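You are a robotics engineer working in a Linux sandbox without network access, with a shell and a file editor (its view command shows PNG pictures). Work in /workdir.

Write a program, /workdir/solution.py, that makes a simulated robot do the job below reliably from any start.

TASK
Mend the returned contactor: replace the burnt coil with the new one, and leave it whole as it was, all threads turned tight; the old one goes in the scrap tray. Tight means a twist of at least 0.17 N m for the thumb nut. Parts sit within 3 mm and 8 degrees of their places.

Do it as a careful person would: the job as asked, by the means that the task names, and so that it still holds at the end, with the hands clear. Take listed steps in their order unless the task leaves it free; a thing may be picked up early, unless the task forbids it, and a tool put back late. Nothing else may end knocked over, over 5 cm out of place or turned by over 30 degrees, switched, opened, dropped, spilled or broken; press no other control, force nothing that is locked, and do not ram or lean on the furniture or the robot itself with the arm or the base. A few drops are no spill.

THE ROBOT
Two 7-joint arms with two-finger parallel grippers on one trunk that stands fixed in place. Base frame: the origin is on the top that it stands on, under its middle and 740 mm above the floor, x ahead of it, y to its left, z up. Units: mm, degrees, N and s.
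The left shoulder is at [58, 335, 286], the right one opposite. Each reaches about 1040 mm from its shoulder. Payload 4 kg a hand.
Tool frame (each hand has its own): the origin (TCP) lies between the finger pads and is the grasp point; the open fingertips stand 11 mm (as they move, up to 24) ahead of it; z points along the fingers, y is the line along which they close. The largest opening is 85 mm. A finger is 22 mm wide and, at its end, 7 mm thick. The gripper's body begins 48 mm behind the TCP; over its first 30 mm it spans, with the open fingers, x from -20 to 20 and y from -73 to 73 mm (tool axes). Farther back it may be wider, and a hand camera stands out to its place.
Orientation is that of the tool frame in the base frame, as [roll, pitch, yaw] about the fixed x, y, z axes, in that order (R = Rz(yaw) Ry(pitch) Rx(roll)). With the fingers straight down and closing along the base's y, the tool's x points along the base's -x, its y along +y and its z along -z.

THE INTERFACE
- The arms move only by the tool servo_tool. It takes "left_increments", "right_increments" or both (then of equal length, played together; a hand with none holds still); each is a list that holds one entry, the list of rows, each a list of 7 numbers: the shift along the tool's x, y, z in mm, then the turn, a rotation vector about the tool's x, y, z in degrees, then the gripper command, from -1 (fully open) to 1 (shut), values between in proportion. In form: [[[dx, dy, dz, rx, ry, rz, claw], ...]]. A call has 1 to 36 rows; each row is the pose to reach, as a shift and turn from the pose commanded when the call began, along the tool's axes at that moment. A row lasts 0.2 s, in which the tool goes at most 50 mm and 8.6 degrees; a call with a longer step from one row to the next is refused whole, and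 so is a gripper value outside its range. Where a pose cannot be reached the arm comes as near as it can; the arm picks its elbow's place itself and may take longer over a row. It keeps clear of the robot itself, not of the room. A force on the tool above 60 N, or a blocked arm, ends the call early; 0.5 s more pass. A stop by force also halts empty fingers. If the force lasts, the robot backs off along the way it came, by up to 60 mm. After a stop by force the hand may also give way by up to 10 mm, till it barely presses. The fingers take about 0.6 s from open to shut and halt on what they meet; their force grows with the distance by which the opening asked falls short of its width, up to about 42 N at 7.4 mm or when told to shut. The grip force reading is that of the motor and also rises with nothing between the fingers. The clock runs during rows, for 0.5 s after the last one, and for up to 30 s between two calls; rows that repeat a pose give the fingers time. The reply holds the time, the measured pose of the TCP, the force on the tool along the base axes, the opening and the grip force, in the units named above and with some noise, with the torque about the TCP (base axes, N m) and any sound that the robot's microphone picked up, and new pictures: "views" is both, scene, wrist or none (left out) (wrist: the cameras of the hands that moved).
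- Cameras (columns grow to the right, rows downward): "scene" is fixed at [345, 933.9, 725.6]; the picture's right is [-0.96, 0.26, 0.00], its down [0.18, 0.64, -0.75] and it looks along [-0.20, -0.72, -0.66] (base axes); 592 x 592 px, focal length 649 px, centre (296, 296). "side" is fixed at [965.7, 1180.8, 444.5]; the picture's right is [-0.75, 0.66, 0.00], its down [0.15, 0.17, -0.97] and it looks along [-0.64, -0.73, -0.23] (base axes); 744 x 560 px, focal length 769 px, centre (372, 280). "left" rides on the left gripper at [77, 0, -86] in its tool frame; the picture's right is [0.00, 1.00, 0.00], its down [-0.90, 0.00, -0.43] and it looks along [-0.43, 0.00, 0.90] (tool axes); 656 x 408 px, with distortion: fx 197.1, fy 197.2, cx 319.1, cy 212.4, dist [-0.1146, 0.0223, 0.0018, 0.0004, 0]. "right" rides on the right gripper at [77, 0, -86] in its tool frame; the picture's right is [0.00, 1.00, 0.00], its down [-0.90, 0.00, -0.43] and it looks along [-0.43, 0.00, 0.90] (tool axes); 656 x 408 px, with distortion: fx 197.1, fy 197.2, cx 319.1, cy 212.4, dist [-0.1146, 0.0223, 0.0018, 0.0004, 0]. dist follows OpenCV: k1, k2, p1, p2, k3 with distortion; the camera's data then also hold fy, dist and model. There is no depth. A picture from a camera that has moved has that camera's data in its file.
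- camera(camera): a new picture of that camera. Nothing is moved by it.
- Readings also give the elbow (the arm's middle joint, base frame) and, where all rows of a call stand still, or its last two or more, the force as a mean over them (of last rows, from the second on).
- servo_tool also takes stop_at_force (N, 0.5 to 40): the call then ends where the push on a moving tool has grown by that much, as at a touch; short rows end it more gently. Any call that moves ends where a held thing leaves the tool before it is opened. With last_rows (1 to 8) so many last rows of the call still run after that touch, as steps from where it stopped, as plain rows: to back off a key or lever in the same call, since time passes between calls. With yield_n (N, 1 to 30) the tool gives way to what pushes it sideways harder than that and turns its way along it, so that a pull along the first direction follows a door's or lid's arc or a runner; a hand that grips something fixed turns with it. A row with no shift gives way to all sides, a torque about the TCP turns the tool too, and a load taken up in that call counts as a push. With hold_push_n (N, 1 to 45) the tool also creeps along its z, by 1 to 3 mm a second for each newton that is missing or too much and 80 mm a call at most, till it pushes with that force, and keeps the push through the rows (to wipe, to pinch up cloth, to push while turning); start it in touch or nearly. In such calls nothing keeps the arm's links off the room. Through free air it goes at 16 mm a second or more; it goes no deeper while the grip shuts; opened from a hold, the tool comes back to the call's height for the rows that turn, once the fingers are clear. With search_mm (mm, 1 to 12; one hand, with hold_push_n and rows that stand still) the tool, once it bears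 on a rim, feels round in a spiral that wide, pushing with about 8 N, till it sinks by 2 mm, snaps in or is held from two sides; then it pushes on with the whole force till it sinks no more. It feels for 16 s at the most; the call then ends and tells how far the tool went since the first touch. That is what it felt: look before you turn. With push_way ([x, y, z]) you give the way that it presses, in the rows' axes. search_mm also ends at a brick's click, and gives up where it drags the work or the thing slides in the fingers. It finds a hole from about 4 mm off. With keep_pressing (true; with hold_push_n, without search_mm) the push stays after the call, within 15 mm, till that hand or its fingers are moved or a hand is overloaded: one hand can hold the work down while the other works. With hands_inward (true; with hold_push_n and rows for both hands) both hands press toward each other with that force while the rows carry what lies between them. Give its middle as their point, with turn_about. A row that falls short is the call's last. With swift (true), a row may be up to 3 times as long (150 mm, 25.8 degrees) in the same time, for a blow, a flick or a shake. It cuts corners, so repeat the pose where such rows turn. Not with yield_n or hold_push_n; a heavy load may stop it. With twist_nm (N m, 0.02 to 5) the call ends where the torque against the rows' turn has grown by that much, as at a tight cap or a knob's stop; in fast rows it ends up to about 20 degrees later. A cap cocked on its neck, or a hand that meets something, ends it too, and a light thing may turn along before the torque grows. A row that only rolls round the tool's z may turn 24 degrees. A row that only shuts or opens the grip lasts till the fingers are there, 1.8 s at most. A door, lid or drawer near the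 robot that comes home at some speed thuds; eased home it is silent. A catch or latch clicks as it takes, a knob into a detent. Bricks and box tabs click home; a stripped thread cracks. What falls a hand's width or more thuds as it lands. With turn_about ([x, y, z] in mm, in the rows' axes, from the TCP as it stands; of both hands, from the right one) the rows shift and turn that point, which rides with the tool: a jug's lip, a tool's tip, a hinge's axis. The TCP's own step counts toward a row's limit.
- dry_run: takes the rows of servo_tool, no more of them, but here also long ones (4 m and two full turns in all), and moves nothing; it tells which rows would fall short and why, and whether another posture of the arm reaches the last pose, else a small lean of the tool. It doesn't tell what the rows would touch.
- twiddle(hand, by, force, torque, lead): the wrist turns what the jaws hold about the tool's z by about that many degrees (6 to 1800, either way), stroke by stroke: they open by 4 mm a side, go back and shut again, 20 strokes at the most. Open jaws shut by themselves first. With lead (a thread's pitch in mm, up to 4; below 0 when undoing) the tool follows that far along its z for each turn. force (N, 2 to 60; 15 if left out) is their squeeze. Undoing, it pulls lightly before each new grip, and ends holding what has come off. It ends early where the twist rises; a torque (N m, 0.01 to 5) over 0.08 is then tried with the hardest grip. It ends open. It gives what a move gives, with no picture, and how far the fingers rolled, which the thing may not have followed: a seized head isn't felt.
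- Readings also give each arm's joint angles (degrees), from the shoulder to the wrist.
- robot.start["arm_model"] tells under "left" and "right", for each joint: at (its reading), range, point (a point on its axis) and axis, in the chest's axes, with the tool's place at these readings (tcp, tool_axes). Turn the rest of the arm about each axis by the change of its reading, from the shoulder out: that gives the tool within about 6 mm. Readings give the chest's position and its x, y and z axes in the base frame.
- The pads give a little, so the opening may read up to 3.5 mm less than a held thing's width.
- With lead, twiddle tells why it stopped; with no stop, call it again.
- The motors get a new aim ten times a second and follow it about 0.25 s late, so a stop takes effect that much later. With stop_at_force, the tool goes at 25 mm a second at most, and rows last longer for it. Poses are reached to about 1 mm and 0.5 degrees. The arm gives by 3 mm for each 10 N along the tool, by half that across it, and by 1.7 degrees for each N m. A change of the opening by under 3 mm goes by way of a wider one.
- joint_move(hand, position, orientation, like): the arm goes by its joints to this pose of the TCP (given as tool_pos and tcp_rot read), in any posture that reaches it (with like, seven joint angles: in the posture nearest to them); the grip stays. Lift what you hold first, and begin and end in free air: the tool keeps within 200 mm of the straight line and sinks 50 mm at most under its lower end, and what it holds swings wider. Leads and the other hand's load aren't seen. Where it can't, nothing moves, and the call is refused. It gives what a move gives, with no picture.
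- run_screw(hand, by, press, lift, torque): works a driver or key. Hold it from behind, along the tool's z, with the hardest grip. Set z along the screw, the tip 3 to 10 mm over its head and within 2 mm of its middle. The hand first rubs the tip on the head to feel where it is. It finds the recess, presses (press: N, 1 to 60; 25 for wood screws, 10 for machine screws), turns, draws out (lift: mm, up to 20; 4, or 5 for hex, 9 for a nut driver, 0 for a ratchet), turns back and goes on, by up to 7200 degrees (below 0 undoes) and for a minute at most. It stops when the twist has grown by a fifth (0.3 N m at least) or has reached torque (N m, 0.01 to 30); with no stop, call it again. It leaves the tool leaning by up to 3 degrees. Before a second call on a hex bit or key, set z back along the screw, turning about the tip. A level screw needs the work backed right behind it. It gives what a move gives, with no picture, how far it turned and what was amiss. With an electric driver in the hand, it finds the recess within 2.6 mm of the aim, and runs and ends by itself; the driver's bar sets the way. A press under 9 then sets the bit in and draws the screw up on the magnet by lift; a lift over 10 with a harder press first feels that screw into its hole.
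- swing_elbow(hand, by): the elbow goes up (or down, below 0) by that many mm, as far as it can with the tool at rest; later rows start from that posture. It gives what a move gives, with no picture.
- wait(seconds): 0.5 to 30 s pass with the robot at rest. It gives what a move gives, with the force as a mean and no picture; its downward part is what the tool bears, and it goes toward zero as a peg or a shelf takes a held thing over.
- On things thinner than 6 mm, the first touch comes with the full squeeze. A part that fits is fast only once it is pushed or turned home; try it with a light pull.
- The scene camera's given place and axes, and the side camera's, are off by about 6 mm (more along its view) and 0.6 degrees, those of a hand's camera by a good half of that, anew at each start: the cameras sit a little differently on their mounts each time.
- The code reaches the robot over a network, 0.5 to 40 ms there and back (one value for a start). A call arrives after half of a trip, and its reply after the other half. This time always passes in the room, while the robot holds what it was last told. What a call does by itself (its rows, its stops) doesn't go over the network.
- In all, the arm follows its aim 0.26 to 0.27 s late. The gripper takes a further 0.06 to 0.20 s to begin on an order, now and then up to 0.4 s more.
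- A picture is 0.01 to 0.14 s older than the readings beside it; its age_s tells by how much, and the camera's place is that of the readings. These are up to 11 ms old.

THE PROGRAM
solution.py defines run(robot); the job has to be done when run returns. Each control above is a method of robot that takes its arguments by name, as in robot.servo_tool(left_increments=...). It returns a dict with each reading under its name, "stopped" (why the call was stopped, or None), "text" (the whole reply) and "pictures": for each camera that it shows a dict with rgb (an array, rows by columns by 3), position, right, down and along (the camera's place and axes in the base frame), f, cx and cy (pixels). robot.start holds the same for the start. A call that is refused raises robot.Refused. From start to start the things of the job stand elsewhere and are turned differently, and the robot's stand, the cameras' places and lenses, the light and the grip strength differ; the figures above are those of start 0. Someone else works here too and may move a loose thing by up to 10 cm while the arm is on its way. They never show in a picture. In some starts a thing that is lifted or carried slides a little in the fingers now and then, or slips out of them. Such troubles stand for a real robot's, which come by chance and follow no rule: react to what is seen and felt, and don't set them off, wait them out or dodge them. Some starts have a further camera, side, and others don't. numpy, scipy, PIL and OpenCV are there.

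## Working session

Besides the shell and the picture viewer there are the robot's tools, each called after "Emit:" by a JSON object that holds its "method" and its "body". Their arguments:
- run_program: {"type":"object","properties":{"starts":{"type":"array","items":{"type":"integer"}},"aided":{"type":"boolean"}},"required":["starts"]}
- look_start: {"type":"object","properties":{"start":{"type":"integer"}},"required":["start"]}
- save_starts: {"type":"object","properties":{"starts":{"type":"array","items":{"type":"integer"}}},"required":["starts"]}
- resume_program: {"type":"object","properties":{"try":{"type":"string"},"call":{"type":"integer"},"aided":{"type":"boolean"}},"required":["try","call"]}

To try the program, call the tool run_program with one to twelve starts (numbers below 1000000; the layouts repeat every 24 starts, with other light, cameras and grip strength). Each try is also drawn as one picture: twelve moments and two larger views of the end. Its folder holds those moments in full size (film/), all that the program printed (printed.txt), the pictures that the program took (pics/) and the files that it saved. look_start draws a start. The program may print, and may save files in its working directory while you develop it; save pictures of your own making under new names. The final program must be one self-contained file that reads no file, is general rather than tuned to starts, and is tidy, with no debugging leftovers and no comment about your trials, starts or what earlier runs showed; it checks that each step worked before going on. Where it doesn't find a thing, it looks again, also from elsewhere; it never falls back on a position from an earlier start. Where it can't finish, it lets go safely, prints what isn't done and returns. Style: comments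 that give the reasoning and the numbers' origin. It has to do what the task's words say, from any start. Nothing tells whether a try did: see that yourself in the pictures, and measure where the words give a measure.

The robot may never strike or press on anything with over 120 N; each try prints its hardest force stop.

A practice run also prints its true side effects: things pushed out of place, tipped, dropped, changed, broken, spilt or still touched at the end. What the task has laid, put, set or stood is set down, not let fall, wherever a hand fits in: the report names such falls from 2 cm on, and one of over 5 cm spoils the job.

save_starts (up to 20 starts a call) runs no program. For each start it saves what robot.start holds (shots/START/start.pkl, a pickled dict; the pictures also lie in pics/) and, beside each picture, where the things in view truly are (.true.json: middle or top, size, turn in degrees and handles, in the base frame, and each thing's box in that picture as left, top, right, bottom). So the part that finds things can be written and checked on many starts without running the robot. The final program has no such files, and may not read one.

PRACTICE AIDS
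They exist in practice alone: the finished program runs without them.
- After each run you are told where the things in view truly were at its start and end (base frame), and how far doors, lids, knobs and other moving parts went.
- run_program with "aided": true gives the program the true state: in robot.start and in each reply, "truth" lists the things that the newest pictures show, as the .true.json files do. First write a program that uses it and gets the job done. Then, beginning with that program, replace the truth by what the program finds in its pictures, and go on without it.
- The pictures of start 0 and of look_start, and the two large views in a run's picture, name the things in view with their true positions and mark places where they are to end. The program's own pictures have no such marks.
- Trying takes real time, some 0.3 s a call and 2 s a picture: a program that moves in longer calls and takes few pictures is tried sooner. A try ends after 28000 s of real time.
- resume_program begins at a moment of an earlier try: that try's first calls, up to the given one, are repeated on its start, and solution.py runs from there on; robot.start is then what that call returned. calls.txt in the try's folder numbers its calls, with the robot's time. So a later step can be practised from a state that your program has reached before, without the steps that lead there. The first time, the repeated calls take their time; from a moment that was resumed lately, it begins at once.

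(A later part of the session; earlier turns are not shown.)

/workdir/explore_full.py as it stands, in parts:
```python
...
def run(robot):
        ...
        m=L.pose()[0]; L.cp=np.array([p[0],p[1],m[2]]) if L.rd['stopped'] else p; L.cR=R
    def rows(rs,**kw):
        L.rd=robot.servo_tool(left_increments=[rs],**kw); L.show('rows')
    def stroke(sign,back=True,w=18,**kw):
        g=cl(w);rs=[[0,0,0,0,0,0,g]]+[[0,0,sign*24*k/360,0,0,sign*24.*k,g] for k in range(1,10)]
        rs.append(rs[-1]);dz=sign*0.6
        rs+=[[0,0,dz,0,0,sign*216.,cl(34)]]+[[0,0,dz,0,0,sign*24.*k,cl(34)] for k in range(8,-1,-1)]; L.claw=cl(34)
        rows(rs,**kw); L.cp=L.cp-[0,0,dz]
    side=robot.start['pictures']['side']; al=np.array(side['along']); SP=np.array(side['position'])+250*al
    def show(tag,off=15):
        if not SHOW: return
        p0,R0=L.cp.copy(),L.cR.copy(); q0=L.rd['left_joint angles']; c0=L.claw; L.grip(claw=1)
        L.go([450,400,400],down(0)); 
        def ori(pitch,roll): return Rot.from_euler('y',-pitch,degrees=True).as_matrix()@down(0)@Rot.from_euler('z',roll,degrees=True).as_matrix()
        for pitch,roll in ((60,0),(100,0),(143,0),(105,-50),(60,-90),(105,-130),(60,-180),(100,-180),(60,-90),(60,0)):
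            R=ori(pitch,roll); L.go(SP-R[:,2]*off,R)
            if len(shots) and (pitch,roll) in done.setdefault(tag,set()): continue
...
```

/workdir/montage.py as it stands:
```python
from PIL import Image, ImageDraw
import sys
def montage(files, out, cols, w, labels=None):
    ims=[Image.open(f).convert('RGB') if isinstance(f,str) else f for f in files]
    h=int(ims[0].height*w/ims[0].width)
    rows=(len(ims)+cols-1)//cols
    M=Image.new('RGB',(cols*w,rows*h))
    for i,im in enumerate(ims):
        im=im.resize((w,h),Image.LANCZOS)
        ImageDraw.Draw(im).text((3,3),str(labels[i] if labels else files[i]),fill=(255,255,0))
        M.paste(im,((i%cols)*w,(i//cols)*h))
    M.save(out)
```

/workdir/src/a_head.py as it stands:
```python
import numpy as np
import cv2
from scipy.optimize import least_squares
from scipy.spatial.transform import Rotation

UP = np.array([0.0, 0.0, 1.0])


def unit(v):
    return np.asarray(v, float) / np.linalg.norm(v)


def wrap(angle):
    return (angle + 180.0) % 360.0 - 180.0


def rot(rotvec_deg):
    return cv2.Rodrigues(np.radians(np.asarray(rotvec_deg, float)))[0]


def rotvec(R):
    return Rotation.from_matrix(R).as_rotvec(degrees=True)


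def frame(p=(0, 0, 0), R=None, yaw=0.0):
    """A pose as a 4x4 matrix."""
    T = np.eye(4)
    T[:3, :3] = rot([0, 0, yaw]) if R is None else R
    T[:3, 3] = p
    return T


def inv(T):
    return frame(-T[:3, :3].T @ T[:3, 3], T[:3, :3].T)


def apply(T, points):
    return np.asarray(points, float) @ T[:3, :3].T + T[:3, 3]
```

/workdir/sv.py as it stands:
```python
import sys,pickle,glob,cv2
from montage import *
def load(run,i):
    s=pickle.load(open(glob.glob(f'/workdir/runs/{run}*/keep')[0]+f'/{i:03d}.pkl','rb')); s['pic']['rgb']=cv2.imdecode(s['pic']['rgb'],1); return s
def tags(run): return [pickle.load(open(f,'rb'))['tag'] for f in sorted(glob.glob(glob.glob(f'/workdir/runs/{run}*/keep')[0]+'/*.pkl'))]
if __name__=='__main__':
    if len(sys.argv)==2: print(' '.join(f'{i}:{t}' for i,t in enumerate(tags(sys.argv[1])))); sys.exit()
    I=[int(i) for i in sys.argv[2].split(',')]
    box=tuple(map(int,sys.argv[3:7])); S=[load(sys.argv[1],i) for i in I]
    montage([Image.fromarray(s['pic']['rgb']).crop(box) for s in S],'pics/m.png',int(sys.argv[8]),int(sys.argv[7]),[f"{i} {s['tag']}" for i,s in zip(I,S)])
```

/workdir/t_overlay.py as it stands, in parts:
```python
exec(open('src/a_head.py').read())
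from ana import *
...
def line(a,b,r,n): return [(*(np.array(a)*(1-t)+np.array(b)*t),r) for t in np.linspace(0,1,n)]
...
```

View /workdir/pics/m.png

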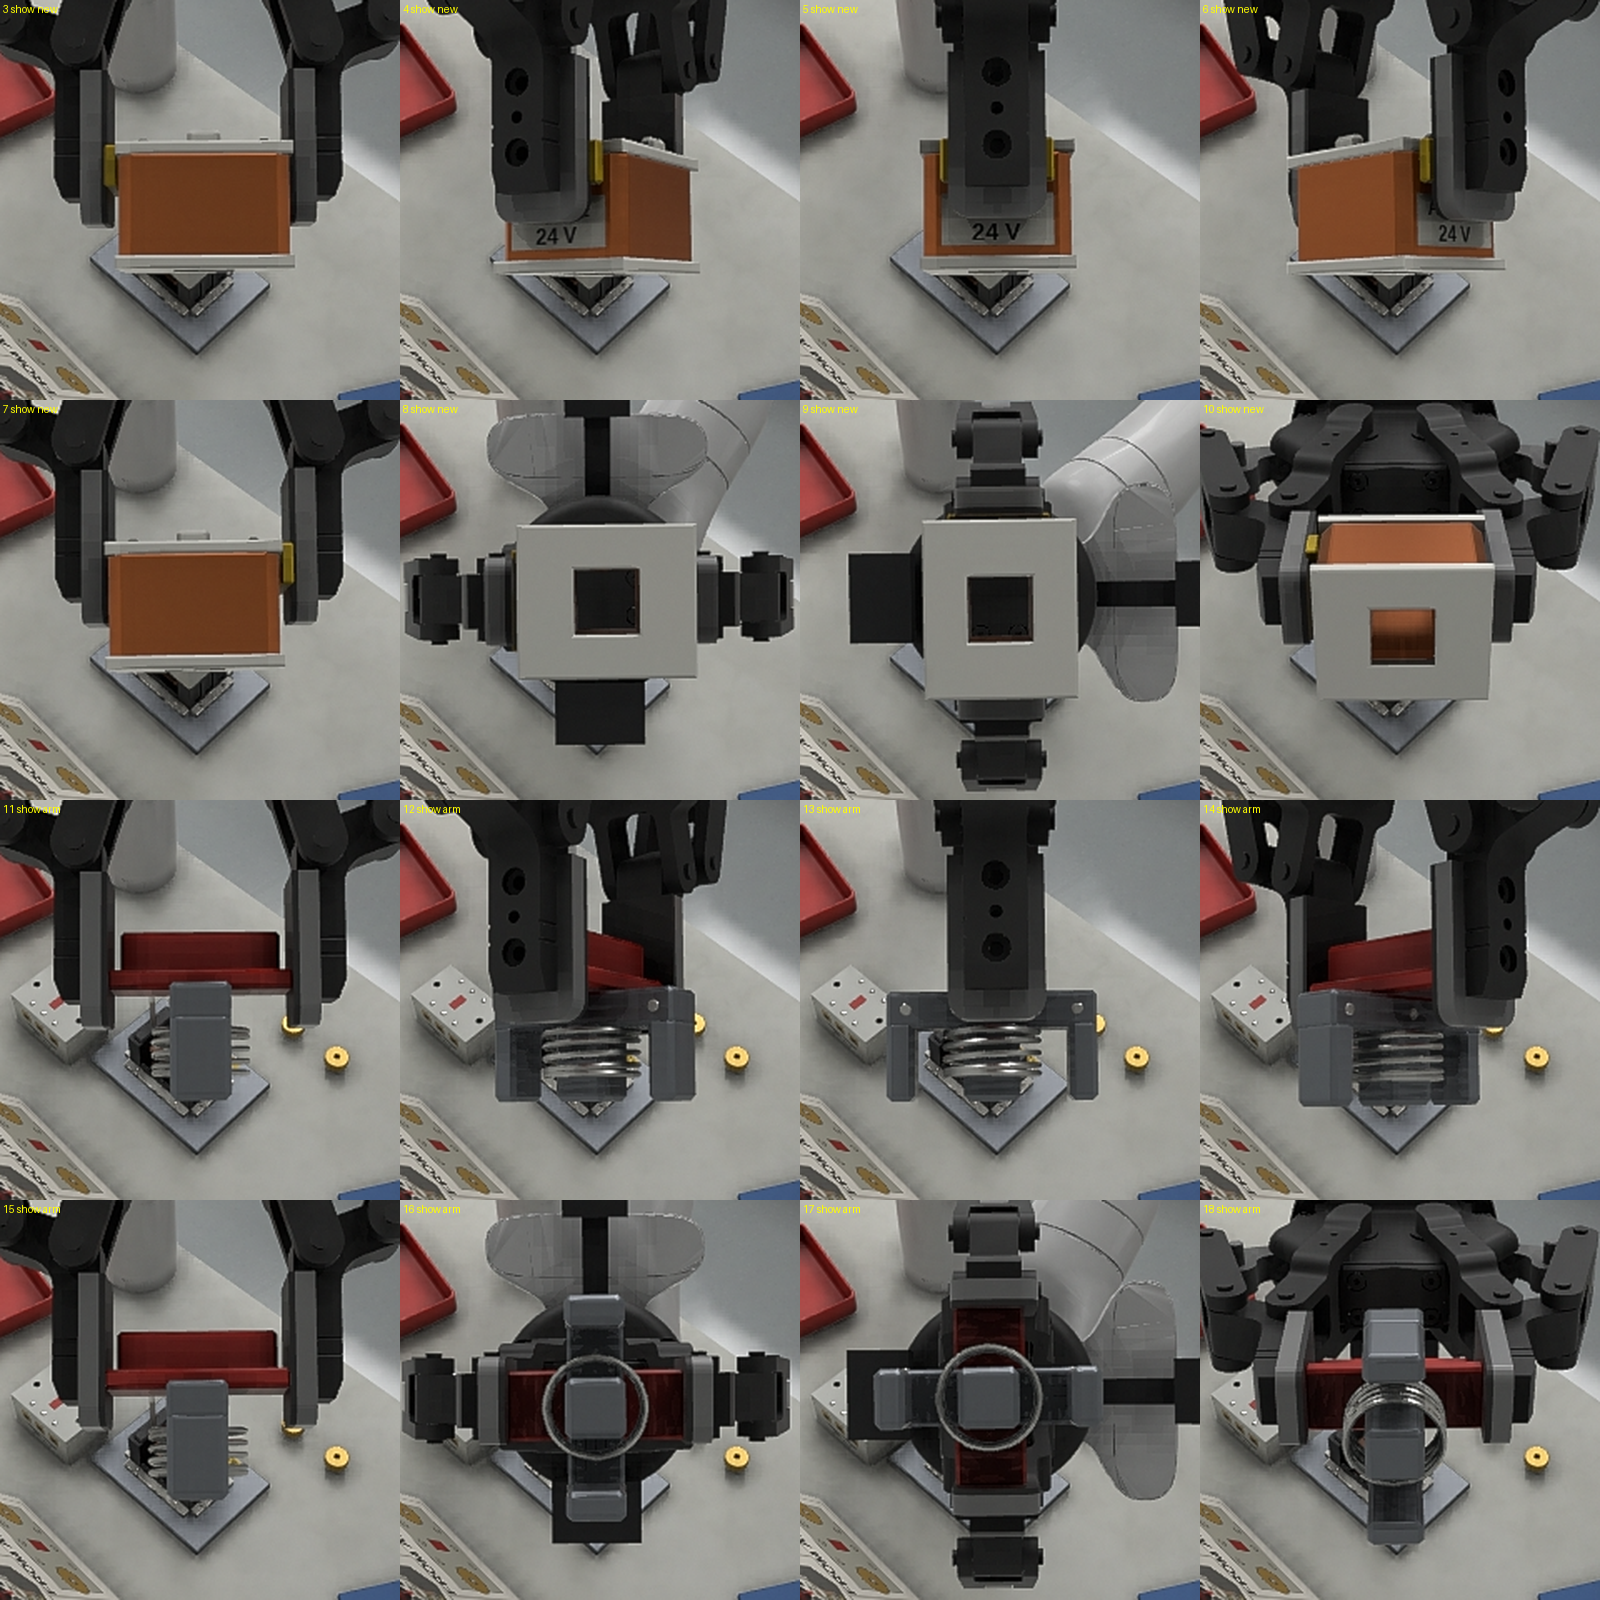

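```bash
cd /workdir; python3 sv.py 015_start54; python3 - <<'E'
from sv import *
ims=[];lab=[]
for run,I in (('015_start54',[15,16,17,18,19,20,21,22,3,5,7,9]),('017_start54',[19,21,22,26])):
    for i in I:
        s=load(run,i); im=Image.fromarray(s['pic']['rgb'])
        ims.append(im.crop((212,150,532,470)) if 'head' in s['tag'] else im.crop((272,190,472,390))); lab.append(f"{i} {s['tag']}")
montage(ims,'pics/m.png',4,420,lab)
E
```

```text
0:whole 1:whole 2:nutheld 3:show nut 4:show nut 5:show nut 6:show nut 7:show nut 8:show nut 9:show nut 10:show nut 11:nutheld 12:nonuts 13:headheld 14:headheld 15:show head 16:show head 17:show head 18:show head 19:show head 20:show head 21:show head 22:show head
```

View /workdir/pics/m.png

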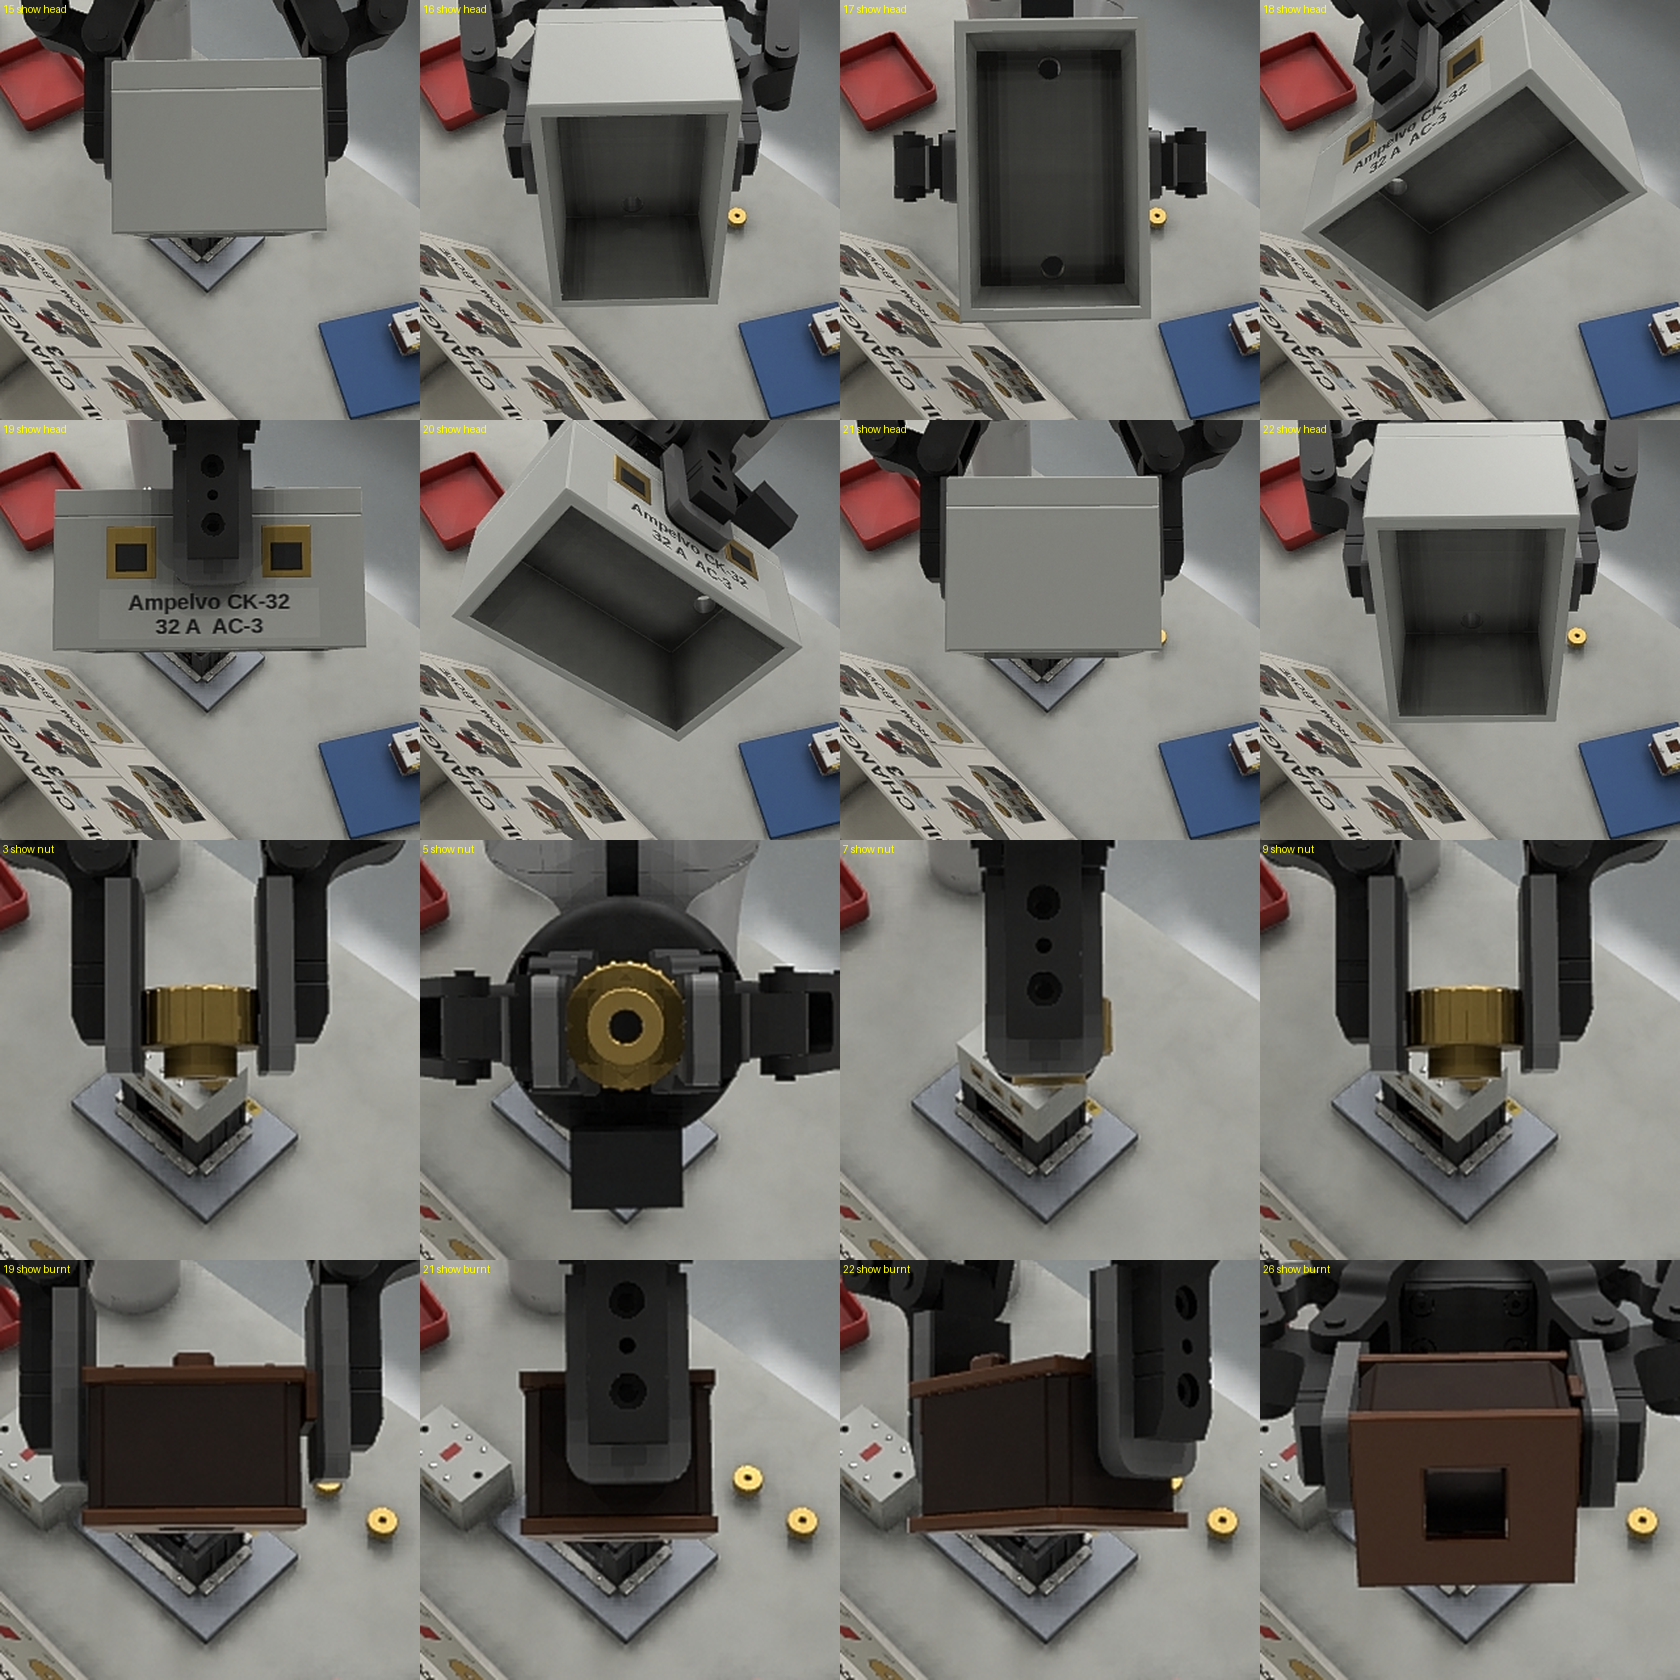

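```bash
cd /workdir; python3 - <<'E'
from sv import *
import numpy as np
exec(open('src/a_head.py').read())
def proj(c,P):
    d=P-c['position']; z=d@c['along']; x=d@c['right']/z; y=d@c['down']/z
    k=c.get('dist',np.zeros(5)); r2=x*x+y*y; g=1+k[0]*r2+k[1]*r2*r2
    return c['cx']+c['f']*(x*g+2*k[2]*x*y+k[3]*(r2+2*x*x)), c['cy']+c.get('fy',c['f'])*(y*g+k[2]*(r2+2*y*y)+2*k[3]*x*y)
T=frame([364.3,378.2,0],yaw=-135)
ims=[];lab=[]
for i,z in ((33,10),(33,56),(28,17),(31,56),(27,17),(29,17)):
    s=load('017_start54',i)
    X,Y=np.meshgrid(np.arange(-90,90,.2),np.arange(65,-65,-.2))
    u,v=proj(s['pic'],apply(T,np.stack([X,Y,X*0+z],-1)))
    im=cv2.remap(s['pic']['rgb'],u.astype('f4'),v.astype('f4'),cv2.INTER_CUBIC)
    im=(255*(im/255.)**.65).astype('u1')
    for x in range(-80,81,10): cv2.line(im,((x+90)*5,0),((x+90)*5,12),(0,255,0)); cv2.putText(im,str(x),((x+90)*5-10,25),0,.4,(0,120,0))
    for y in range(-60,61,10): cv2.line(im,(0,(65-y)*5),(12,(65-y)*5),(0,255,0)); cv2.putText(im,str(y),(14,(65-y)*5+4),0,.4,(0,120,0))
    for x in range(-80,81,10):
        for y in range(-60,61,10): cv2.circle(im,((x+90)*5,(65-y)*5),1,(0,255,0),-1)
    ims.append(Image.fromarray(im)); lab.append(f'{i} z={z}'); print(i,apply(inv(T),s['pic']['position']))
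montage(ims,'pics/m.png',2,900,lab)
E
```

```text
33 [ -0.98994949  -9.47523087 260.2       ]
33 [ -0.98994949  -9.47523087 260.2       ]
28 [-76.5796644   -0.49497475 231.9       ]
31 [-76.93321779  -1.41421356 161.2       ]
27 [  0.56568542 -77.49890322 231.6       ]
29 [  1.06066017  76.29682169 232.2       ]
```

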